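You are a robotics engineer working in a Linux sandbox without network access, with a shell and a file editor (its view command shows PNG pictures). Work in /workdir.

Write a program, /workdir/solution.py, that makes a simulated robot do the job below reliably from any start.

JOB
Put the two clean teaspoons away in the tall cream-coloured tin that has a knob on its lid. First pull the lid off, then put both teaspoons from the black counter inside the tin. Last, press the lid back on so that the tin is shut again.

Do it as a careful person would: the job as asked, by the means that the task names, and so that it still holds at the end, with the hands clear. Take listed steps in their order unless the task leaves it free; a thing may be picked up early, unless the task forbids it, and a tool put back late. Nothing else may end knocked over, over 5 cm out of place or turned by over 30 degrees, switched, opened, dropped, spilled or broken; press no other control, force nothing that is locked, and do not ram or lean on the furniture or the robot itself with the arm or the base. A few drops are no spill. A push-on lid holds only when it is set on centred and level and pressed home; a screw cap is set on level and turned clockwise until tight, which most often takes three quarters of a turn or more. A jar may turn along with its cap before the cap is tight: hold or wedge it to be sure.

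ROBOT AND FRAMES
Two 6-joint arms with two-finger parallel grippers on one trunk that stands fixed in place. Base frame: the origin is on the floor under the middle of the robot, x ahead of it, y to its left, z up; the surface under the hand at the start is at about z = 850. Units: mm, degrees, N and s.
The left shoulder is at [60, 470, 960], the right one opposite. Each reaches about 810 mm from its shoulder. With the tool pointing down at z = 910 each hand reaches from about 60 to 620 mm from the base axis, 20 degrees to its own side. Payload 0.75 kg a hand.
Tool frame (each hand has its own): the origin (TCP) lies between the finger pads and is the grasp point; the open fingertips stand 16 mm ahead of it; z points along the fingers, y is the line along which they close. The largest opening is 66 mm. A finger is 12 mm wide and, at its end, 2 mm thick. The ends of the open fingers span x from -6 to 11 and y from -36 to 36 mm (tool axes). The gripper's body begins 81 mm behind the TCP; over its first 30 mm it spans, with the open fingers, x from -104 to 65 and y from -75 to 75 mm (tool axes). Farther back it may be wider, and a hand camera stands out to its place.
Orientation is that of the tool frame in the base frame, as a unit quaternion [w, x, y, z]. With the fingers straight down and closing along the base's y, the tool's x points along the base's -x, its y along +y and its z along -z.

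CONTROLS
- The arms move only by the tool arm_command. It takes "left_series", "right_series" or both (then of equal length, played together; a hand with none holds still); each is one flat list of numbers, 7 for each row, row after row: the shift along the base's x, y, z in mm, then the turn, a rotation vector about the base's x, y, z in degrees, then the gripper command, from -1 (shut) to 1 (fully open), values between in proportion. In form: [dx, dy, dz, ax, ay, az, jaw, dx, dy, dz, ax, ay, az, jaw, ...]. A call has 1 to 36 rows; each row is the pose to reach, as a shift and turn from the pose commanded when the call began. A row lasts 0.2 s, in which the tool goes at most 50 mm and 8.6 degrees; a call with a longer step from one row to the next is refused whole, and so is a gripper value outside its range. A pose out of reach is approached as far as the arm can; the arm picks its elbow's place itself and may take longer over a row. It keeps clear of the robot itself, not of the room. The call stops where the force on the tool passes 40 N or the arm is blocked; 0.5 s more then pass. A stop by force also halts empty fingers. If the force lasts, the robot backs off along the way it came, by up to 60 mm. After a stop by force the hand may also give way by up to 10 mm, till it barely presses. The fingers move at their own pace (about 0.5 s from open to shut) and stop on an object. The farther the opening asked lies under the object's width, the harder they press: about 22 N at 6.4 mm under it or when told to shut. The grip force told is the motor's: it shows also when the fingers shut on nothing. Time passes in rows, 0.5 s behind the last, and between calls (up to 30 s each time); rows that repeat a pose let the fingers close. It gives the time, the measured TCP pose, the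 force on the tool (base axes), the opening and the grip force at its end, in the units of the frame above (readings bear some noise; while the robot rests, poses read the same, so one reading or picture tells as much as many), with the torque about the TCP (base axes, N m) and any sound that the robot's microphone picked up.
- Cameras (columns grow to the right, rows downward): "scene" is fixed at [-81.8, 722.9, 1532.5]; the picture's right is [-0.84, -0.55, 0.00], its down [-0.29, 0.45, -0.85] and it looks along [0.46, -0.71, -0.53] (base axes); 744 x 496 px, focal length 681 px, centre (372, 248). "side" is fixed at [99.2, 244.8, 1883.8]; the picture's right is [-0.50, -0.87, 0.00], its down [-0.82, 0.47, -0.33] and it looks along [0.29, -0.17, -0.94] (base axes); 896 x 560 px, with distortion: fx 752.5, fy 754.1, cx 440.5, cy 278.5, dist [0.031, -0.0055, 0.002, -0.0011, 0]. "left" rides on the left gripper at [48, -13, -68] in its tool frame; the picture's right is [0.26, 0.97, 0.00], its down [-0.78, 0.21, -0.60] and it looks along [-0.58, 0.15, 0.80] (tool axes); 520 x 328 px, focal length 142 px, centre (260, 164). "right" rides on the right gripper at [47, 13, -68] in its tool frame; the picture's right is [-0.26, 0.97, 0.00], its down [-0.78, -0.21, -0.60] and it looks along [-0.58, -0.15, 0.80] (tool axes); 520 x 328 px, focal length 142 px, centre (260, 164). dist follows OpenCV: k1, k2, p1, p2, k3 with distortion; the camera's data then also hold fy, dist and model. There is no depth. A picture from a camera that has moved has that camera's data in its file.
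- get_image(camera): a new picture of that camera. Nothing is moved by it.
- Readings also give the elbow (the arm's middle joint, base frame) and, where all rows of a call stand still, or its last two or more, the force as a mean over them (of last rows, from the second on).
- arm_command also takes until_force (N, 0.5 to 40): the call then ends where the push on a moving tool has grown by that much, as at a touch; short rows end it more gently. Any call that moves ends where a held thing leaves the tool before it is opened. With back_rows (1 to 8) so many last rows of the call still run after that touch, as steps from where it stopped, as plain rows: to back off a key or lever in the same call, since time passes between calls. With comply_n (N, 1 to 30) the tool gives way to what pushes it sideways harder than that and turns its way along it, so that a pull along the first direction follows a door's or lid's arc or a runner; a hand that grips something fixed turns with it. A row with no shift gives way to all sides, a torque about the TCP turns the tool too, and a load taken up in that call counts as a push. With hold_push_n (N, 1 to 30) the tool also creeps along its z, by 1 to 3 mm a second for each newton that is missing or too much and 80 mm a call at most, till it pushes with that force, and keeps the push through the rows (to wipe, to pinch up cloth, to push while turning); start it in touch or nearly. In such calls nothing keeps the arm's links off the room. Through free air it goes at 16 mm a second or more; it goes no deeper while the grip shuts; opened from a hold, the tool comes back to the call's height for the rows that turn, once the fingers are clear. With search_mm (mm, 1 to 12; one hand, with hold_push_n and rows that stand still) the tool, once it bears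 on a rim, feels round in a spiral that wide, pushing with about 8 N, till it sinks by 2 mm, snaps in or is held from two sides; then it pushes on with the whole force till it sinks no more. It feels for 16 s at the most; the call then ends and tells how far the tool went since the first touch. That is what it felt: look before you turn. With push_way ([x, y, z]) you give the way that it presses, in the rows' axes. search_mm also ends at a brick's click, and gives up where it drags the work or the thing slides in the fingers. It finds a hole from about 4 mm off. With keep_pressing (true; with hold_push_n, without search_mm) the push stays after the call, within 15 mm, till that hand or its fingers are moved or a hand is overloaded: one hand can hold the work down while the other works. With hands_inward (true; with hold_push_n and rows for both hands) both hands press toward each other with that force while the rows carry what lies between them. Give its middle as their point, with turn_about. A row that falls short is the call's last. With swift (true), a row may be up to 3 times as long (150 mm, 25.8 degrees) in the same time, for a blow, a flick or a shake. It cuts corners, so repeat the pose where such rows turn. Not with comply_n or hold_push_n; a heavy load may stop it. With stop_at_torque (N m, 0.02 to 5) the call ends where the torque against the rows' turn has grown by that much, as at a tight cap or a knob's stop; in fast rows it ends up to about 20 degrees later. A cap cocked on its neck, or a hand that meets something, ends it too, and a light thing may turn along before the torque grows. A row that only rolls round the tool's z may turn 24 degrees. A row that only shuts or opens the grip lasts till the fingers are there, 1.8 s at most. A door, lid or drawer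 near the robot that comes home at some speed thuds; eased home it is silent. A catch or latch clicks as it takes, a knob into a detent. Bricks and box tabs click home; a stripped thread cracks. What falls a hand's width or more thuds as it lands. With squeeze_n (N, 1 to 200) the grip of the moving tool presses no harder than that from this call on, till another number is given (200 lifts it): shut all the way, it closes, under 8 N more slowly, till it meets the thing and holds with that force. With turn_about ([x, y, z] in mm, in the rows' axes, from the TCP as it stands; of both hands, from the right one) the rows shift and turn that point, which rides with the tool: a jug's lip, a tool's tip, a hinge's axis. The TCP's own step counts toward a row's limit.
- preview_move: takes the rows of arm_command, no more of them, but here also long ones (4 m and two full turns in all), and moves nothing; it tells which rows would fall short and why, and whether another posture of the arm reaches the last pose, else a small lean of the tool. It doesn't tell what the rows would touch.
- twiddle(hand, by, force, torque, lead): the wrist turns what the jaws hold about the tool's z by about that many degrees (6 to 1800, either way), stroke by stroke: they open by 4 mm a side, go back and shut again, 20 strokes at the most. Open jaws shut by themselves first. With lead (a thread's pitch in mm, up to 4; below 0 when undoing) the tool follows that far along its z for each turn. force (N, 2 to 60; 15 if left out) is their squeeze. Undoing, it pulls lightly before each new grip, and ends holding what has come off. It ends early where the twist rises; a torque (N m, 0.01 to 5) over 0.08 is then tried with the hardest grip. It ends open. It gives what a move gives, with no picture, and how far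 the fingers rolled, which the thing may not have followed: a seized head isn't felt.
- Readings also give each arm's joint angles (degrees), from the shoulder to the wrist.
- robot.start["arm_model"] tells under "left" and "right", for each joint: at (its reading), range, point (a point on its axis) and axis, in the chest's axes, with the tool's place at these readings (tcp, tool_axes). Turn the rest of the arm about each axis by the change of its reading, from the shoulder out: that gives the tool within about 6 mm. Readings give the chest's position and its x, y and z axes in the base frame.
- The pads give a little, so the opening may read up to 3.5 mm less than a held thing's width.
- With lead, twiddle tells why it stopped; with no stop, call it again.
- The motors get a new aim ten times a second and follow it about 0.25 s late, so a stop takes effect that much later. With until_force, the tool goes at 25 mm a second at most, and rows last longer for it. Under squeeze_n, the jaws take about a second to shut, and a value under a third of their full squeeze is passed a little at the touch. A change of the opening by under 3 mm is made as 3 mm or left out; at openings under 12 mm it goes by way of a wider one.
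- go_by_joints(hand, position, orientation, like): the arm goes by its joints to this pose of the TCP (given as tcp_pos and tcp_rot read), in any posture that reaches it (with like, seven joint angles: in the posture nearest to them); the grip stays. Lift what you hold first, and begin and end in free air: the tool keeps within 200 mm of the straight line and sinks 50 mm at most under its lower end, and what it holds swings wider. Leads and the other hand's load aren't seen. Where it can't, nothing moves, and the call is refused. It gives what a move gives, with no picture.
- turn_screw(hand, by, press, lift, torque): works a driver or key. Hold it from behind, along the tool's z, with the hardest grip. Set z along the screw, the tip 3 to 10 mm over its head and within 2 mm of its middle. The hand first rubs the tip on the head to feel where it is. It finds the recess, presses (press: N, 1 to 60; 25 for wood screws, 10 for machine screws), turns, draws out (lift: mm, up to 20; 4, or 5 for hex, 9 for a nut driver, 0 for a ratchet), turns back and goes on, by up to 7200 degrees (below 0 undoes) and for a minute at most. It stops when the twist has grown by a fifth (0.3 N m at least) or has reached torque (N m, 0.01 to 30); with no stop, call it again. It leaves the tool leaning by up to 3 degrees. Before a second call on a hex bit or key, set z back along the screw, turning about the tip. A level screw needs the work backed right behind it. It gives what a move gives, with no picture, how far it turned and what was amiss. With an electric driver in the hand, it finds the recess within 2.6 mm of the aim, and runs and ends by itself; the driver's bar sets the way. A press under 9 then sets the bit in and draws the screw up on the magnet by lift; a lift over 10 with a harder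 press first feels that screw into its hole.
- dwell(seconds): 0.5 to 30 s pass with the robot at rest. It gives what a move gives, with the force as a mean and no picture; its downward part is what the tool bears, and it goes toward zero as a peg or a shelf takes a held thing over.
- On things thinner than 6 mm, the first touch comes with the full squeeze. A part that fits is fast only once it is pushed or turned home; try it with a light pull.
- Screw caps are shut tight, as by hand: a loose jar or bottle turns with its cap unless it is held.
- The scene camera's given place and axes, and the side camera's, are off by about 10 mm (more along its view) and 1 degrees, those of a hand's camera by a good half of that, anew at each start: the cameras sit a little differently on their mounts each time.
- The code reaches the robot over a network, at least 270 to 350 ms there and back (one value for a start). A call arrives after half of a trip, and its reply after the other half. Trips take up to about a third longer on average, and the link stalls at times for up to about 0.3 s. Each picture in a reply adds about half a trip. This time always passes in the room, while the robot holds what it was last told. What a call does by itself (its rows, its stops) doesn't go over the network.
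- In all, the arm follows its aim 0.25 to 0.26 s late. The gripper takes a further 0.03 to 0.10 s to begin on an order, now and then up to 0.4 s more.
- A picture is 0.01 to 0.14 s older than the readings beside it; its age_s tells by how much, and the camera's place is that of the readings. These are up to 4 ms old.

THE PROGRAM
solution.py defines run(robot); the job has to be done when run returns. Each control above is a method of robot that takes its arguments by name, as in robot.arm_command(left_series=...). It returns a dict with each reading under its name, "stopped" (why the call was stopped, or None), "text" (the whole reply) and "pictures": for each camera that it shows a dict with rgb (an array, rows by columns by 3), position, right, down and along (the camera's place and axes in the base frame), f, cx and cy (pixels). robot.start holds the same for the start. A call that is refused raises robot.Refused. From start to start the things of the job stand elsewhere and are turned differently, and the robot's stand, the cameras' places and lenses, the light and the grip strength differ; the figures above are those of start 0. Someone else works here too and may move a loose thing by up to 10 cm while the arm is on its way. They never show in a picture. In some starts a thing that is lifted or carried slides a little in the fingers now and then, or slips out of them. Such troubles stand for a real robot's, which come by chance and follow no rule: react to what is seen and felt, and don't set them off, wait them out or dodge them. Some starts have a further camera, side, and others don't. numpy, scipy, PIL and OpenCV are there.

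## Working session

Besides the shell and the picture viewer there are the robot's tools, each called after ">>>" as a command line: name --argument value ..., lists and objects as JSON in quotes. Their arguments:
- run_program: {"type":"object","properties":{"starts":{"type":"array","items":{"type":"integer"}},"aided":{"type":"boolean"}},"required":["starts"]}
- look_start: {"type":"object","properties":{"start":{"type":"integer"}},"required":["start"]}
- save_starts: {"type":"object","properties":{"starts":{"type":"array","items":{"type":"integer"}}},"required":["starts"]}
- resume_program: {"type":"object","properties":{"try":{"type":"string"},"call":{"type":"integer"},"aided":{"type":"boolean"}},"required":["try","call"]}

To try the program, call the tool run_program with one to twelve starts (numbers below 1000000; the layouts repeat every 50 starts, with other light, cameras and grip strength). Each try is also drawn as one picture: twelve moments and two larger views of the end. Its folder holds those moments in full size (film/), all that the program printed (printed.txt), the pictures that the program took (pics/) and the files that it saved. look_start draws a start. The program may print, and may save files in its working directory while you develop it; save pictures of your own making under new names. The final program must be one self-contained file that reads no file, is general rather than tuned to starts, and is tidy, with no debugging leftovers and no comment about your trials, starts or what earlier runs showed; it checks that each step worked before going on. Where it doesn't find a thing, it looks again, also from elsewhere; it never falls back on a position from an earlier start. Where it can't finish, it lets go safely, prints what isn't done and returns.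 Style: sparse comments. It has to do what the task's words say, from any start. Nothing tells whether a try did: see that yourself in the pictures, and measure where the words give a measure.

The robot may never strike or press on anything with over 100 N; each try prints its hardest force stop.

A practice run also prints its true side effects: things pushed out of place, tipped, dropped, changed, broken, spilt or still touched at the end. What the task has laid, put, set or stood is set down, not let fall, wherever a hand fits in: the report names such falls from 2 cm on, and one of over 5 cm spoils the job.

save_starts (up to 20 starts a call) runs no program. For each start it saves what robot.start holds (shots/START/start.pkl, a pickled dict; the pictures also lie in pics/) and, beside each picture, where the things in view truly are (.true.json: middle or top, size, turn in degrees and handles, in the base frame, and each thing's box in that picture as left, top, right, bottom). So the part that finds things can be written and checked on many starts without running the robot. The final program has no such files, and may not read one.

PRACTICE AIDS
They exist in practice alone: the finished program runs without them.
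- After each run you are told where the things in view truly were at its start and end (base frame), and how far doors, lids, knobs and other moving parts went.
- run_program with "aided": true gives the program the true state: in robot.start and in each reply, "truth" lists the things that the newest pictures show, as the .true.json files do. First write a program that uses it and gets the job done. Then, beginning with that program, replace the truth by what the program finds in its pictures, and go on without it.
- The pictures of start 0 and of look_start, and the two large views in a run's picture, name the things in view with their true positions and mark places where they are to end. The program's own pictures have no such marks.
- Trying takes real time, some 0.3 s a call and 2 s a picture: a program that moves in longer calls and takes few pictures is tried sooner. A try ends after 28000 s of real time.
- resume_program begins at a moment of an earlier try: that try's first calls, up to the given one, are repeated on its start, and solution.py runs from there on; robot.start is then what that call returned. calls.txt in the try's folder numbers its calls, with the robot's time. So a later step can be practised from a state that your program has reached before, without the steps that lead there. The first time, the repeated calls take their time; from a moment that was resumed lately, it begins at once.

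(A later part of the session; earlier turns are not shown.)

```bash
cd /workdir && cat src/a_head.py src/b_arm.py src/dbg.py
```

```text
"""Put both teaspoons into the cream tin: pull the lid, stow the spoons, press the lid home."""
import contextlib
import itertools
import math
import re
from dataclasses import dataclass

import cv2
import numpy as np
from scipy import ndimage
from scipy.optimize import least_squares
from scipy.spatial.transform import Rotation

UP = np.array([0.0, 0.0, 1.0])
COUNTER = 850.0
TIN_RADIUS, TIN_HEIGHT = 53.0, 135.0
RIM = COUNTER + TIN_HEIGHT
LID_RADIUS = 56.0
KNOB_RISE = 39.0  # middle of the knob over the lid's lower edge
LID_SHUT = RIM - 14.0  # height of that edge on the shut tin
SPOON_LENGTH = 140.0
FINGERTIP = np.array([3.5, 0.0, 16.0])
MAX_OPENING, SPOON_OPENING = 66.0, 32.0
NOTHING = np.zeros((0, 3))


class Failure(Exception):
    """A step did not work."""


def unit(v):
    return v / np.linalg.norm(v, axis=-1, keepdims=True)


def turn(vector):
    return Rotation.from_rotvec(vector, degrees=True).as_matrix()


def turn_vector(matrix):
    return Rotation.from_matrix(matrix).as_rotvec(degrees=True)


def heading(degrees):
    angle = np.radians(degrees)
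    return np.stack([np.cos(angle), np.sin(angle), 0.0 * angle], -1)


def bearing(v):
    return np.degrees(np.arctan2(v[..., 1], v[..., 0]))


def wrap(degrees):
    return (degrees + 180.0) % 360.0 - 180.0


def at_height(p, z):
    return np.array([p[0], p[1], z], float)


def flat_distance(a, b):
    return np.linalg.norm(np.subtract(a, b)[..., :2], axis=-1)


def tool_axes(azimuth, tilt):
    """Fingers leaning by tilt from straight down toward azimuth, and closing level."""
    z = math.sin(math.radians(tilt)) * heading(azimuth) - math.cos(math.radians(tilt)) * UP
    y = heading(azimuth + 90.0)
    return np.stack([np.cross(y, z), y, z], -1)


class Chain:
    """Kinematics of one arm: shoulder yaw and pitch, elbow bend, and the wrist's roll, bend and roll."""

    LOWEST = np.array([-120.0, -60.0, 30.0, -165.0, 10.0, -166.0])
    HIGHEST = np.array([120.0, 77.0, 150.0, 165.0, 122.0, 166.0])
    RESERVE = np.array([5.0, 2.0, 14.0, 7.0, 4.0, 7.0])  # beyond what plans may use, for corrections
    EASY_BEND = 44.0  # with a straighter elbow the joints' friction reads as a large force

    def __init__(self, model, chest):
        points = np.array(model["point"]) + chest
        self.shoulder, elbow, wrist = points[1], points[3], points[5]
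        self.upper = np.linalg.norm(elbow - self.shoulder)
        self.fore = np.linalg.norm(wrist - elbow)
        self.hand = np.linalg.norm(np.array(model["tcp"]) + chest - wrist)
        self.skew = np.eye(3)  # from the tool's axes as read to its true ones

    def forward(self, q):
        upper = Rotation.from_euler("ZY", q[..., :2], degrees=True).as_matrix()
        fore = upper @ turn(q[..., 2:3] * [0.0, 1.0, 0.0])
        axes = fore @ Rotation.from_euler("ZYZ", q[..., 3:], degrees=True).as_matrix()
        wrist = self.shoulder + self.upper * upper[..., 2] + self.fore * fore[..., 2]
        return wrist + self.hand * axes[..., 2], axes @ self.skew

    def links(self, p, axes):
        """Elbow and wrist for tool poses; the elbow is NaN out of reach."""
        wrist = p - self.hand * axes @ self.skew[2]
        length = np.linalg.norm(wrist - self.shoulder, axis=-1, keepdims=True)
        line = (wrist - self.shoulder) / length
        along = (self.upper ** 2 - self.fore ** 2 + length ** 2) / (2 * length)
        with np.errstate(invalid="ignore"):
            rise = np.sqrt(self.upper ** 2 - along ** 2)
        return self.shoulder + along * line + rise * unit(UP - line[..., 2:] * line), wrist

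    def inverse(self, p, axes):
        def between(a, b, about):
            return np.degrees(np.arctan2((np.cross(a, b) * about).sum(-1), (a * b).sum(-1)))

        elbow, wrist = self.links(p, axes)
        axes = axes @ self.skew.T
        upper, fore, hand = elbow - self.shoulder, unit(wrist - elbow), axes[..., 2]
        side, bend = unit(np.cross(UP, wrist - self.shoulder)), unit(np.cross(fore, hand))
        return np.stack([between(heading(90.0), side, UP), between(UP, upper, side), between(upper, fore, side),
                         between(side, bend, fore), between(fore, hand, bend), between(bend, axes[..., 1], hand)], -1)

    def reaches(self, p, axes, reserve=0.0):
        q = self.inverse(p, axes)
        return ((q > self.LOWEST - reserve * self.RESERVE) & (q < self.HIGHEST + reserve * self.RESERVE)).all(-1)

    def stretch(self, p, axes):
        return np.maximum(self.EASY_BEND - self.inverse(p, axes)[..., 2], 0)


class Link:
    """The robot's controls together with its newest readings."""

    def __init__(self, robot):
        self.robot = robot
        self.readings = dict(robot.start)
        self.lid_sound = None  # the lid pops as it comes off and snaps as it goes home
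        self.count = 0  #D

    def call(self, control, **arguments):
        reply = getattr(self.robot, control)(**arguments)
        self.readings.update(reply)
        self.lid_sound = [self.lid_sound, *re.findall("pop|snap", str(reply.get("heard")))][-1]
        self.count += 1  #D
        if reply.get("heard") or reply.get("stopped"): log("  !!", reply.get("heard"), reply.get("stopped"))  #D
        return reply


class Arm:
    """Moves one hand, making up for how far its soft joints trail their command."""

    def __init__(self, link, side):
        self.link, self.side = link, side
        self.chain = Chain(link.readings["arm_model"][side], np.array(link.readings["chest position"], float))
        self.shoulder = self.chain.shoulder
        self.lag = np.array([[0.15, 2.35, 0.8, 0.2, 0.35, 0.2], [-0.15, 0.2, 0.0, -0.2, -0.15, -0.2]])  # falling, rising angle
        self.opening = MAX_OPENING
        self.load = NOTHING  # points of what the hand holds, in the tool frame
        self.command, self.in_step = (self.p, self.axes), False

    def read(self, name):
        return self.link.readings[f"{self.side}_{name}"]

    @property
    def p(self):
        return np.array(self.read("tcp_pos"), float)

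    @property
    def axes(self):
        w, x, y, z = self.read("tcp_rot")
        return Rotation.from_quat([x, y, z, w]).as_matrix() @ self.chain.skew

    @property
    def q(self):
        return self.chain.inverse(self.p, self.axes)

    @property
    def width(self):
        return float(self.read("grip_width"))

    def azimuth(self, point):
        return bearing(point - self.shoulder)

    def unskew(self, change):
        self.chain.skew = self.chain.skew @ change
        self.command = self.command[0], self.command[1] @ change

    def sync(self):
        """Makes the commanded pose known again, by commanding one in which the arm stays where it is."""
        self.command, self.in_step = (self.p, self.axes), False
        p, axes = self.chain.forward(self.q - self.lag.mean(0) * self.weight(self.q))
        x, y, z, w = Rotation.from_matrix(axes @ self.chain.skew.T).as_quat().tolist()
        with contextlib.suppress(self.link.robot.Refused):
            reply = self.link.call("go_by_joints", hand=self.side, position=p.tolist(), orientation=[w, x, y, z],
                                   like=self.read("joint angles"))
            self.command, self.in_step = (p, axes), not reply["stopped"]
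        self.report("sync", self.command[0])  #D

    def send(self, poses, **options):
        """Plays commanded poses; False where the robot stopped them."""
        rows, last = [], self.command
        for p, axes in poses:
            swing = turn_vector(axes @ last[1].T)
            count = math.ceil(max(np.linalg.norm(p - last[0]) / 48, np.linalg.norm(swing) / 8.2, 1))
            rows += [(last[0] + (p - last[0]) * k / count, turn(swing * k / count) @ last[1])
                     for k in range(1, count + 1)]
            last = p, axes
        jaw = 2 * self.opening / MAX_OPENING - 1
        for first in range(0, len(rows), 36):
            part = rows[first:first + 36]
            series = [[*(p - self.command[0]), *turn_vector(axes @ self.command[1].T), jaw] for p, axes in part]
            reply = self.link.call("arm_command", **{f"{self.side}_series": np.ravel(series).tolist()}, **options)
            if reply["stopped"]:
                self.sync()
                if "left the tool" in reply["stopped"]:
                    self.load = NOTHING
                    raise Failure(f"something slipped out of the {self.side} hand")
                return False
            self.command = part[-1]
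        return True

    def weight(self, q):
        """How a posture scales the lag: the shoulder's grows with the reach."""
        upper, fore = np.radians([q[1], q[1] + q[2]])
        reach = self.chain.upper * math.sin(upper) + self.chain.fore * math.sin(fore)
        return np.array([1.0, (reach + 80) / 500, 1.0, 1.0, 1.0, 1.0])

    def follow(self, path, free=True):
        """Runs through joint postures; in free air it learns the lag from where it ends."""
        reference = self.q
        lag = (reference - self.chain.inverse(*self.command)) / self.weight(reference)
        way, poses = np.full(6, -1), []
        if not free or np.abs(lag - self.lag.mean(0)).max() > 2.5:
            lag = np.clip(lag, self.lag[1], self.lag[0])
        for q in path:
            moved = np.abs(q - reference) > 0.04
            way = np.where(moved, q > reference, way)
            lag = np.where(moved, np.where(q > reference, self.lag[1], self.lag[0]), lag)
            reference = np.where(moved, q, reference)
            poses.append(self.chain.forward(q - lag * self.weight(q)))
        done = self.send(poses)
        if done and free and self.in_step:
            with open("lag.txt", "a") as f: print(int(self.side == "left"), len(self.load), *np.round(self.q, 2), *way, *np.round(self.q - self.chain.inverse(*self.command), 3), *np.round(path[-1] - path[0], 2), *np.round(self.q - path[-1], 3), *self.read("wrist_force"), file=f)  #D
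            error = np.clip(self.q - path[-1], -0.5, 0.5)
            for joint in np.flatnonzero(way >= 0):
                self.lag[way[joint], joint] += 0.5 * error[joint]
            self.lag[0] = np.maximum(self.lag[0], self.lag[1])
        return done

    def line(self, p, axes, step):
        """Postures along a straight line, easing into its end."""
        p0, axes0 = self.p, self.axes
        swing = turn_vector(axes @ axes0.T)
        count = math.ceil(max(np.linalg.norm(p - p0) / step, np.linalg.norm(swing) / 6.0, 1))
        parts = np.append(np.arange(1, count), [count - 0.3, count]) / count
        return self.chain.inverse(p0 + parts[:, None] * (p - p0), turn(parts[:, None] * swing) @ axes0)

    def pursue(self, plan, free=True):
        """Follows planned postures. A stretched arm's friction can pass for a force, so it goes on while it gains ground."""
        if not self.in_step:
            self.sync()
        for _ in range(12 if free else 3):
            before, path = self.p, plan()
            if np.isnan(path).any():
                raise Failure(f"the {self.side} hand cannot reach far enough")
            if self.follow(path, free):
                return True
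            if self.q[2] > Chain.EASY_BEND + 8 or np.linalg.norm(self.p - before) < 1.5:
                break
        if free:
            raise Failure(f"the {self.side} arm was stopped")
        return False

    def move(self, p, axes=None, step=20.0, free=True):
        """Goes straight; False if something was in the way."""
        axes = self.axes if axes is None else axes
        done = self.pursue(lambda: self.line(p, axes, step), free)  #D
        self.report("move", p)  #D
        return done  #D
        #F return self.pursue(lambda: self.line(p, axes, step), free)

    def settle(self, p, axes, tolerance=1.0, step=10.0, tries=4):
        for _ in range(tries):
            self.move(p, axes, step)
            if np.linalg.norm(self.p - p) < tolerance:
                return

    def touch_down(self, p, axes, most=24.0):
        """Goes down to a pose and on, until the hand stops sinking."""
        height = p[2] + 7
        while height > p[2] - most:
            before = self.p[2]
            height = min(height, before) - 3
            done = self.move(at_height(p, height), axes, 5.0, free=False)
            if not done or (before - self.p[2] < 1.3 and self.p[2] - height > 3.2):
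                return
        raise Failure(f"the {self.side} hand did not come to rest on the counter")

    def relax(self, share):
        """Stops pushing on what the hand touches; with a share near 1 the arm is about to rise."""
        parts = np.array([0.5, share, share, 0.5, 0.5, 0.5])
        lag = (parts * self.lag[0] + (1 - parts) * self.lag[1]) * self.weight(self.q)
        self.send([self.chain.forward(self.q - lag)] * 2)
        self.report("relax")  #D

    def grip(self, opening, **options):
        self.opening = opening
        self.send([self.command] * 2, **options)
        self.report("grip")  #D

    def release(self, opening):
        self.load = NOTHING
        self.grip(opening)

    def report(self, tag, goal=None):  #D
        log(f"[{self.link.count}] {self.side[0]} {tag} t={self.link.readings['t']} p={self.p} err={None if goal is None else self.p - goal} tilt={math.degrees(math.acos(min(1, -self.axes[2, 2]))):.1f} F={self.read('wrist_force')} w={self.width} e={np.round(self.q - self.chain.inverse(*self.command), 2).tolist()}")  #D

import pickle
np.set_printoptions(suppress=True, precision=1, linewidth=200)
_LOG = open("dbg.txt", "w")
def log(*a): print(*a, file=_LOG, flush=True)
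_N = [0]
def record(eyes, name, picture):
    r = {k: v for k, v in eyes.link.readings.items() if k not in ("pictures", "text")}
    _N[0] += 1
    pickle.dump((name, picture, r, dict(eyes.mounts), dict(eyes.neutral), (eyes.link.count, [a.chain.skew for a in eyes.arms])), open(f"v{_N[0]:03d}_{name}.pkl", "wb"))
    log(f"  view {_N[0]} {name} [{eyes.link.count}]")
def _truth(job, name): return [t for t in job.link.readings.get("truth") or [] if t["name"] == name and "centre" in t]
def check(job, found):
    if isinstance(found, Spoon):
        t = min(_truth(job, "teaspoon"), key=lambda t: flat_distance(t["centre"], found.middle), default=None)
        log("    = spoon", found.middle, round(found.yaw), round(found.match, 2), t and ("err", (found.middle-t["centre"])[:2], round(wrap(found.yaw-t["yaw"]))))
    else:
        name, dz = ("lid", -22) if found.shape is LID else ("tea canister", 67.5)
        t = _truth(job, name)
        log("    =", name[:3], found.origin, np.degrees(found.axis[:2]), round(found.match, 2), found.support, t and ("err", found.origin-t[0]["centre"]-dz*UP, t[0]["tilt"]))
def spoon_check(job, arm):
    if "truth" not in job.link.robot.start: return
    job.eyes.picture(job.plan.other(arm).side)
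    mid = arm.p + arm.axes@(arm.load[0]+arm.load[-1])/2; d = unit(arm.axes@(arm.load[0]-arm.load[-1]))
    t = min(_truth(job, "teaspoon"), key=lambda t: np.linalg.norm(t["centre"]-mid), default=None); c = _truth(job, "tea canister")
    log("    = held spoon", mid, "tilt", round(math.degrees(math.asin(-d[2]))), "tip", arm.p+arm.axes@arm.load[0]-job.room.tin, t and c and ("relerr", (mid-job.room.tin)-(np.array(t["centre"])-c[0]["centre"]-67.5*UP), t["tilt"]))
def lid_check(job, arm, hold, rim):
    if "truth" not in job.link.robot.start: return
    job.eyes.look(job.plan.other(arm).side)
    l, c = _truth(job, "lid"), _truth(job, "tea canister"); near = -heading(arm.azimuth(rim))
    mine = arm.p + arm.axes@(hold.origin + 22*hold.bias@hold.axis) - rim
    if l and c:
        e = np.array(l[0]["centre"])-c[0]["centre"]-67.5*UP - mine
        log("    = LIDERR near,side,up", round(e@near,1), round(e@np.cross(UP,near),1), round(e[2],1), "tilt", l[0]["tilt"])
```

```bash
cd /workdir && cat src/f_room.py src/g_plan.py
```

```text
def surface(corners, spacing=16.0):
    """Points all over the faces of a box."""
    low, high = corners.min(0), corners.max(0)
    points = box(*(np.linspace(a, b, math.ceil((b - a) / spacing) + 1) for a, b in zip(low, high)))
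    return points[((points == low) | (points == high)).any(1)]


HAND = np.vstack([surface(block) for block in HAND_BLOCKS])


def finger_points(opening):
    rings = np.stack([finger_hull(opening, side).reshape(4, 4, 3) for side in (1, -1)])
    parts = np.linspace(0.0, 1.0, 4)[:, None, None, None, None]
    return ((1 - parts) * rings[:, :-1] + parts * rings[:, 1:]).reshape(-1, 3)


def placed(points, p, axes):
    """Points of the tool frame in the base frame, for one pose or many."""
    return p[..., None, :] + points @ np.swapaxes(axes, -1, -2)


def post_gap(points, centre, radius, top, hollow=False):
    """Distance from a cylinder that stands on the counter; below zero inside it."""
    out, above = flat_distance(points, centre) - radius, points[..., 2] - top
    out = np.abs(out) if hollow else out
    return np.hypot(np.maximum(out, 0), np.maximum(above, 0)) + np.minimum(np.maximum(out, above), 0)


def rod_gap(points, a, b):
    part = np.clip((points - a) @ (b - a) / ((b - a) @ (b - a)), 0, 1)
    return np.linalg.norm(points - a - part[..., None] * (b - a), axis=-1)


class Room:
    """What is in the way: the tin, its lid, and all space through which no view has seen bare counter."""

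    CELL = 8.0

    def __init__(self):
        self.cells = grid(np.arange(272.0, 900, self.CELL), np.arange(-800.0, 801, self.CELL),
                          np.arange(COUNTER + 4, COUNTER + 165, self.CELL))
        self.seen, self.empty = np.zeros((2, *self.cells.shape[:3]), bool)
        self.space = np.zeros(self.cells.shape[:2])  # radius of bare counter that one view showed about each place
        self.distance = None
        self.tin = None
        self.lid = None  # its lower edge's middle, while it is not in a hand

    @staticmethod
    def things(view):
        """The pixels that are brighter, more coloured or more speckled than the counter."""
        def solid(mask):
            mask = cv2.morphologyEx(mask.astype(np.uint8) | view.hidden, cv2.MORPH_CLOSE, disc(6))
            _, patches, stats, _ = cv2.connectedComponentsWithStats(1 - mask)
            return mask | (stats[patches, cv2.CC_STAT_AREA] < 1200)

        plain = (view.bright > 1.7) | (np.abs(view.warm) > 0.3) | (np.abs(view.green) > 0.12)
        plain = cv2.morphologyEx(plain.astype(np.uint8), cv2.MORPH_OPEN, disc(1))
        level = np.log(view.bright)
        grain = ndimage.median_filter(np.abs(cv2.GaussianBlur(level, (0, 0), 0.7) - cv2.GaussianBlur(level, (0, 0), 2.0)), 9)
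        speckled = grain > 2.4 * np.median(grain[(view.hidden == 0) & (np.abs(level) < 0.27)])
        speckled = cv2.morphologyEx(speckled.astype(np.uint8), cv2.MORPH_OPEN, disc(2))
        return cv2.dilate(solid(plain), disc(2)) | cv2.erode(solid(plain | speckled), disc(2))

    def carve(self, view):
        thing = self.things(view)
        uv = view.project(self.cells)
        shown = view.shows(uv) & (np.linalg.norm(self.cells - view.position, axis=-1) < 4.2 * view.focal[0])
        cell = np.rint(uv[shown]).astype(int)
        empty = np.zeros_like(shown)
        empty[shown] = thing[cell[:, 1], cell[:, 0]] == 0
        self.seen |= shown & (view.tool is not None)
        self.empty |= empty
        self.space = np.maximum(self.space, self.CELL * ndimage.distance_transform_edt(np.pad(empty[..., 0], 1))[1:-1, 1:-1])
        self.distance = None

    def forget(self, centre, radius):
        self.empty[flat_distance(self.cells[:, :, 0], centre) < radius] = True
        self.distance = None

    def clutter(self):
        """Cells of the things that stand up from the counter, with what overhangs their foot."""
        doubtful = self.seen & ~self.empty
        filled = np.logical_and.accumulate(doubtful, axis=2)
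        filled &= ndimage.binary_opening(filled[..., 3], np.ones((2, 2)))[..., None]
        return ndimage.binary_dilation(filled, np.ones((3, 3, 1)), iterations=2, mask=doubtful)

    def spots(self, stride):
        return self.cells[::stride, ::stride, 0].reshape(-1, 3) - 4 * UP

    def nearest_cell(self, points):
        inside = np.clip(np.nan_to_num(points), self.cells[0, 0, 0], self.cells[-1, -1, -1])
        index = np.rint((inside - self.cells[0, 0, 0]) / self.CELL).astype(int)
        return tuple(np.moveaxis(index, -1, 0)), np.linalg.norm(points - inside, axis=-1)

    def bare(self, points):
        """Radius of bare counter about places on it."""
        return np.minimum(self.space[self.nearest_cell(points)[0][:2]], self.tin_gap(points))

    def clutter_gap(self, points):
        if self.distance is None:
            clutter = self.clutter()
            self.distance = self.CELL * np.where(clutter, 0.5 - ndimage.distance_transform_edt(clutter),
                                                 ndimage.distance_transform_edt(~clutter) - 0.5)
        cell, beyond = self.nearest_cell(points)
        return np.where(beyond > 0, np.hypot(np.maximum(self.distance[cell], 0), beyond), self.distance[cell])

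    def tin_gap(self, points, hollow=False):
        """Distance from the tin and from its lid."""
        gap = np.full(points.shape[:-1], np.inf)
        if self.tin is not None:
            gap = post_gap(points, self.tin, TIN_RADIUS, RIM, hollow)
        if self.lid is not None:
            gap = np.minimum(gap, post_gap(points, self.lid, LID_RADIUS, self.lid[2] + 24))
            gap = np.minimum(gap, post_gap(points, self.lid, 10.0, self.lid[2] + 44))
        return gap

    def gap(self, points):
        return np.minimum(self.clutter_gap(points), self.tin_gap(points))


@dataclass(frozen=True)
class Grasp:
    """How to pinch a spoon: how far from the handle's end, which end leads, and the fingers' lean toward that end."""

    station: float
    bowl_first: bool
    lean: float

    def poses(self, middles, yaws):
        """The tool's poses, with the fingertips on the counter, for spoons that lie so."""
        axes = tool_axes(180 * self.bowl_first, -self.lean)
        p = [self.station - SPOON_LENGTH / 2, 0.0, 0.0] - at_height(axes @ (FINGERTIP - [0.1 * self.lean, 0.0, 0.0]), 0.0)
        p[2] = -(finger_hull(0.0, 1)[:4] @ axes[2]).min()
        turns = turn(np.multiply.outer(yaws, UP))
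        return middles + turns @ p, turns @ axes

    def pose(self, spoon):
        return self.poses(spoon.middle, spoon.yaw)

    def load(self):
        """The held spoon's spine in the tool frame, the leading end first."""
        spoon = Spoon(np.zeros(3), 0.0)
        p, axes = self.pose(spoon)
        return ((spoon.spine() - p) @ axes)[::-1 if self.bowl_first else 1]

    @property
    def release(self):
        """The opening through which the trailing end can slide."""
        return 22.0 if self.bowl_first else 44.0

    @property
    def cost(self):
        return 0.2 * abs(self.lean) + 0.5 * abs(self.station - 50) + 25 * (self.station < 45)


GRASPS = [Grasp(*values) for values in itertools.product((45, 56, 68, 78, 87), (True, False),
                                                         (-36, -30, -24, -12, 0, 12, 24, 30, 36))]
GRASPS.append(Grasp(38, True, 36))  # reaches farthest, but has little to pinch


@dataclass
class Drop:
    """A straight way into the tin: the tool's places at its two ends, from the middle of the rim."""

    entry: np.ndarray
    end: np.ndarray
    axes: np.ndarray
    cost: float


@dataclass
class Pick:
    """The next move of a spoon: into the tin, or to a stage on the counter from which it can go in."""

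    cost: float
    arm: Arm
    grasp: Grasp
    stage: Spoon = None


@dataclass
class Carry:
    """A hold on the lid's knob: the fingers' tilt, and how far they are swung aside at its spot on the counter."""

    cost: float
    arm: Arm
    tilt: float
    swing: float
    spot: np.ndarray


def knob_pose(arm, knob, tilt, swing=0.0):
    axes = tool_axes(arm.azimuth(knob) + swing, tilt)
    return knob - axes @ [3.0, 0.0, 2.0 + 0.12 * max(48 - tilt, 0)], axes


def over(arm, p, rise):
    """A place over another; a high one lies a little toward the shoulder, to stay in reach."""
    return p + rise * UP - 0.5 * max(rise - 35, 0) * heading(arm.azimuth(p))


def tightness(gap):
    return np.where(gap > 3, 2 * np.maximum(26 - gap, 0) + 6 * np.maximum(12 - gap, 0), np.inf)


def squeeze(gap):
    return tightness(gap) + np.maximum(48 - gap, 0)


class Planner:
    """Finds poses and ways that the arms reach without touching anything."""

    DETOUR = 55.0

    def __init__(self, arms, eyes, room):
        self.arms, self.eyes, self.room = arms, eyes, room
        self.misses = []  # grasps that have failed, and where

    def other(self, arm):
        return self.arms[arm is self.arms[0]]

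    def arm_gap(self, arm, points):
        """Distance from the other arm."""
        other = self.other(arm)
        elbow, wrist = other.chain.links(other.p, other.axes)
        return np.minimum(rod_gap(points, elbow, wrist) - 55, rod_gap(points, wrist, other.p - 50 * other.axes[:, 2]) - 90)

    def gaps(self, arm, p, axes):
        """For tool poses: how near the forearm, the hand and its load each come to each kind of obstacle."""
        elbow, wrist = arm.chain.links(p, axes)
        gaps = [self.room.gap(0.3 * elbow + 0.7 * wrist) - 40]
        for part in (HAND, np.vstack([finger_points(arm.opening), arm.load])):
            points = placed(part, p, axes)
            gaps += [gap.min(-1) for gap in (self.room.clutter_gap(points), self.room.tin_gap(points),
                                             points[..., 2] - COUNTER, self.arm_gap(arm, points))]
        return np.stack(gaps, -1)

    def crowded(self, arm, p, axes):
        """Whether the other arm is near the way to a pose."""
        places, turns = arm.chain.forward(np.linspace(arm.q, arm.chain.inverse(p, axes), 8)[1:])
        points = placed(np.vstack([HAND, arm.load]), np.array([places, places + 80 * UP]), turns)
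        return self.arm_gap(arm, points).min() < 20

    @staticmethod
    def raised(arm, q, height):
        """A posture lifted to a height: straight up if that is in easy reach, else back toward the shoulder."""
        p, axes = arm.chain.forward(q)
        rise = max(height - p[2], 0.0)
        places = p + rise * (UP - np.multiply.outer([0.0, 0.25, 0.5], heading(arm.azimuth(p))))
        places = places[arm.chain.reaches(places, axes, reserve=1.0)]
        if len(places):
            return arm.chain.inverse(places[np.argmin(arm.chain.stretch(places, axes))], axes)
        return np.clip(q + rise * np.array([0, -0.1, 0, 0, 0.1, 0]), Chain.LOWEST - Chain.RESERVE, Chain.HIGHEST + Chain.RESERVE)

    def route(self, arm, p, axes, pace):
        """Postures from the present one to a pose, over an arch as high as needed."""
        start, goal, routes = arm.q, arm.chain.inverse(p, axes), []
        for height in (0, *range(960, 1300, 30)):
            corners = np.vstack([start, self.raised(arm, start, height), self.raised(arm, goal, height), goal])
            lengths = np.append(0, np.cumsum(np.abs(np.diff(corners, axis=0) / [1, 1, 1.4, 1.8, 1.8, 1.8]).max(1) + 1e-6))
            parts = np.linspace(0, 1, math.ceil(1.3 * lengths[-1] / pace) + 2)
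            parts -= 0.42 * np.sin(2 * np.pi * parts) / (2 * np.pi)
            path = np.column_stack([np.interp(parts * lengths[-1], lengths, column) for column in corners.T])
            places, turns = arm.chain.forward(path)
            gaps = self.gaps(arm, places, turns)
            needed = [gaps[end] - 5 + 0.25 * np.linalg.norm(places - places[end], axis=1)[:, None] for end in (0, -1)]
            spare = (gaps - np.minimum(28, np.minimum(*needed))).min()
            if spare >= 0:
                return path[1:]
            routes.append((spare, path[1:]))
        spare, path = max(routes, key=lambda route: route[0] - 0.05 * len(route[1]))
        log("  tight route", spare, self.gaps(arm, *arm.chain.forward(path)).min(0).clip(max=99).round().tolist())  #D
        if spare < -18:
            raise Failure(f"no free way for the {arm.side} hand")
        return path

    def vantage(self, arm, target, swing=0.0, nearest=235):
        """A pose from which the hand's camera sees a place just past the fingertips."""
        azimuth = arm.azimuth(target) + swing
        for distance, dip in itertools.product(range(nearest, 600, 20), (44, 36, 52, 28, 62)):
            axes = tool_axes(azimuth, 80 - dip)
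            camera = target - distance * tool_axes(azimuth, 90 - dip)[:, 2]
            p = camera - axes @ self.eyes.mounts[arm.side][0]
            if arm.chain.reaches(p, axes) and self.gaps(arm, p, axes).min() > 35:
                return p, axes
        raise Failure(f"the {arm.side} hand finds no place to look from")

    def knob_holds(self):
        """The arms and tilts of the fingers with which the lid can be worked over the tin, and their costs."""
        knob, holds = self.room.tin + KNOB_RISE * UP, []
        for arm, tilt in itertools.product(self.arms, range(36, 61, 3)):
            high = knob_pose(arm, knob + 28 * UP, tilt)
            if arm.chain.reaches(*high, reserve=0.7):
                holds.append((arm, tilt, 3 * arm.chain.stretch(*high) + 1.5 * abs(tilt - 48)))
        return holds

    def carry(self, spots, costs=0.0, held=None):
        """The best way to take the lid between the tin and one of these spots, which have costs of their own."""
        tin, carries = self.room.tin, []
        holds = [(held.arm, held.tilt, 0.0)] if held else self.knob_holds()
        for (arm, tilt, cost), swing in itertools.product(holds, range(-45, 46, 15)):
            p, axes = knob_pose(arm, spots + KNOB_RISE * UP, tilt, swing)
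            places = np.array([p, p + 70 * UP, p - 70 * axes[..., 2] + 10 * UP, p + 20 * heading(arm.azimuth(p))])
            usable = arm.chain.reaches(places, axes).all(0)
            points = placed(HAND[::3], places[:3, usable], axes[usable])
            gap = np.minimum(self.room.clutter_gap(points), post_gap(points, tin, TIN_RADIUS, RIM)).min((0, 2))
            total = np.full(len(spots), np.inf)
            total[usable] = squeeze(gap) + 2 * arm.chain.stretch(places[:, usable], axes[usable]).max(0, initial=0)
            total += costs + cost + 0.15 * abs(swing)
            carries.append(Carry(total.min(), arm, tilt, swing, spots[total.argmin()]))
        best = min(carries, key=lambda carry: carry.cost, default=None)
        if best is None or best.cost == np.inf:
            raise Failure("there is no way to carry the lid")
        return best

    def lid_removal(self, spoons, held=None):
        """The carry to a bare place near the tin, but out of the way of the spoons."""
        tin, spots = self.room.tin, self.room.spots(3)
        spots = spots[self.room.bare(spots) > 68]
        if not len(spots):
            raise Failure("there is no free place for the lid")
        front = min([tin[0]] + [spoon.middle[0] + 60 for spoon in spoons])
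        shaft = revolve([(LID_RADIUS, rise) for rise in (20.0, 55.0, 90.0)])
        costs = squeeze(self.room.gap(spots[:, None] + shaft).min(1)) + 0.1 * flat_distance(spots, tin)
        costs += 0.5 * np.maximum(100 - self.room.bare(spots), 0) + np.maximum(front - spots[:, 0], 0)
        for spoon in spoons:
            costs += np.maximum(190 - flat_distance(spots, spoon.middle), 0)
        return self.carry(spots, costs, held)

    def grasp_costs(self, arm, grasp, middles, yaws):
        """How poor a grasp is for each of these spoons; infinite where it or the way down to it is barred."""
        p, axes = grasp.poses(middles, yaws)
        places = np.array([over(arm, p, rise) for rise in (-12, 0, 35, 70, 100)])
        usable = arm.chain.reaches(places, axes).all(0)
        places, axes = places[1:, usable], axes[usable]
        fingers = placed(finger_points(SPOON_OPENING), places, axes)
        near = np.where(fingers[..., 2] > COUNTER + 50, self.room.gap(fingers), self.room.tin_gap(fingers))
        hand = placed(HAND, places, axes)
        near = np.minimum(near.min(-1), np.minimum(self.room.gap(hand), hand[..., 2] - COUNTER).min(-1))
        costs = np.full(len(p), np.inf)
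        costs[usable] = tightness(near.min(0))
        misses = sum(flat_distance(middles, place) < 25 for missed, place in self.misses if missed == grasp)
        return costs + grasp.cost + 40 * misses

    def drop(self, arm, grasp):
        """The way into the tin that lets the spoon go low, and so slanted that it settles under the rim."""
        tin, load = self.room.tin, grasp.load()
        spine = load[0] - load[-1]
        slant, foot, height, back, swing = grid([-32, -25, -18, *range(18, 54, 7)], np.arange(0.0, 29, 7),
                                                np.arange(35.0, 106, 7), [0.0, 0.35, 0.7, 1.0],
                                                [-17, -8, 0, 8, 17]).reshape(-1, 5).T
        foot = foot * np.sign(slant)
        mouth = foot - back * np.tan(np.radians(slant)) * (TIN_HEIGHT + 18 - height)
        turns = turn((arm.azimuth(tin) + swing)[:, None] * UP)
        pitch = math.degrees(math.atan2(spine[2], spine[0])) - slant
        ahead, axes = turns[..., 0], turns @ turn(pitch[:, None] * heading(90)) @ tool_axes(0, 90)
        end = foot[:, None] * ahead + (height - TIN_HEIGHT)[:, None] * UP - axes @ load[0]
        entry = mouth[:, None] * ahead + 18 * UP - axes @ load[0]
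        weight = np.linalg.norm((end + axes @ load[5 if grasp.bowl_first else 9])[:, :2], axis=1)
        cost = (0.6 * height + 0.7 * np.abs(mouth) + 1.5 * np.maximum(21 - np.abs(foot), 0) + 0.3 * np.abs(swing)
                + 2 * np.maximum(weight - 20, 0) + 25 * (not grasp.bowl_first))
        ends = tin + np.array([entry, end])
        usable = (np.abs(mouth) < 28) & (weight < 40) & arm.chain.reaches(ends, axes, reserve=0.8).all(0)
        ends, axes = ends[:, usable], axes[usable]
        gap = self.room.tin_gap(placed(np.vstack([finger_points(grasp.release), load]), ends[1], axes), hollow=True).min(1)
        stretch = np.maximum(Chain.LOWEST - arm.chain.inverse(ends, axes), 0).max((0, 2))
        cost = cost[usable] + 3 * np.maximum(19 - gap, 0) + 7 * stretch
        for k in sorted(np.flatnonzero(gap > 11), key=lambda k: cost[k]):
            if self.room.gap(placed(HAND, np.linspace(*ends[:, k], 3), axes[k])).min() > 12:
                return Drop(*(ends[:, k] - tin), axes[k], cost[k])
        return None

    def pick(self, spoon, others, detour=True):
        """The cheapest way to get a spoon into the tin, at once or after laying it down elsewhere."""
        drops = {(arm, grasp): drop.cost for arm in self.arms for grasp in GRASPS
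                 if grasp.lean >= 0 and (drop := self.drop(arm, grasp))}
        here = {(arm, grasp): self.grasp_costs(arm, grasp, spoon.middle[None], [spoon.yaw])[0]
                for arm in self.arms for grasp in GRASPS}
        picks = [Pick(here[key] + cost, *key) for key, cost in drops.items()]
        if detour and drops and min(pick.cost for pick in picks) > min(drops.values()) + self.DETOUR:
            picks += self.detours(spoon, others, here, drops)
        best = min(picks, key=lambda pick: pick.cost, default=None)
        if best is None or best.cost == np.inf:
            raise Failure("there is no way to get a teaspoon into the tin")
        return best

    def stages(self, spoon, others):
        """Middles and yaws at which the spoon could lie on the counter."""
        spots = self.room.spots(4)
        spots = spots[np.linalg.norm(spots - spoon.middle, axis=1) < 450]
        middles, yaws = np.repeat(spots, 18, axis=0), np.tile(np.arange(0.0, 360, 20), len(spots))
        spines = placed(Spoon(np.zeros(3), 0.0).spine()[::2], middles, turn(yaws[:, None] * UP))
        vacated = rod_gap(spines, spoon.place(0), spoon.place(SPOON_LENGTH)) < 55
        free = (vacated | (self.room.bare(spines) > 28)) & (self.room.gap(spines + 40 * UP) > 22)
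        for other in others:
            free &= rod_gap(spines, other.place(0), other.place(SPOON_LENGTH)) > 70
        return middles[free.all(1)], yaws[free.all(1)]

    def put_back(self, arm, grasp, spoon, others):
        """A stage near the place from which the held spoon was taken."""
        middles, yaws = self.stages(spoon, others)
        costs = self.grasp_costs(arm, grasp, middles, yaws) + 0.2 * flat_distance(middles, spoon.middle)
        if not np.isfinite(costs).any():
            raise Failure("there is no free place for a teaspoon")
        best = np.argmin(costs + 0.2 * np.abs(wrap(yaws - spoon.yaw)))
        return Spoon(middles[best], yaws[best])

    def detours(self, spoon, others, here, drops):
        middles, yaws = self.stages(spoon, others)
        onward = np.full(len(yaws), np.inf)
        for arm in self.arms:
            for key in sorted((key for key in drops if key[0] is arm), key=lambda key: drops[key] + key[1].cost)[:5]:
                onward = np.minimum(onward, self.grasp_costs(*key, middles, yaws) + drops[key])
        middles, yaws, onward = (column[np.isfinite(onward)] for column in (middles, yaws, onward))
        onward += self.DETOUR + 0.03 * np.linalg.norm(middles - spoon.middle, axis=1)
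        picks = []
        for key in sorted(here, key=here.get)[:14] if len(onward) else []:
            costs = here[key] + self.grasp_costs(*key, middles, yaws) - key[1].cost + onward
            picks.append(Pick(costs.min(), *key, Spoon(middles[costs.argmin()], yaws[costs.argmin()])))
        return picks
```

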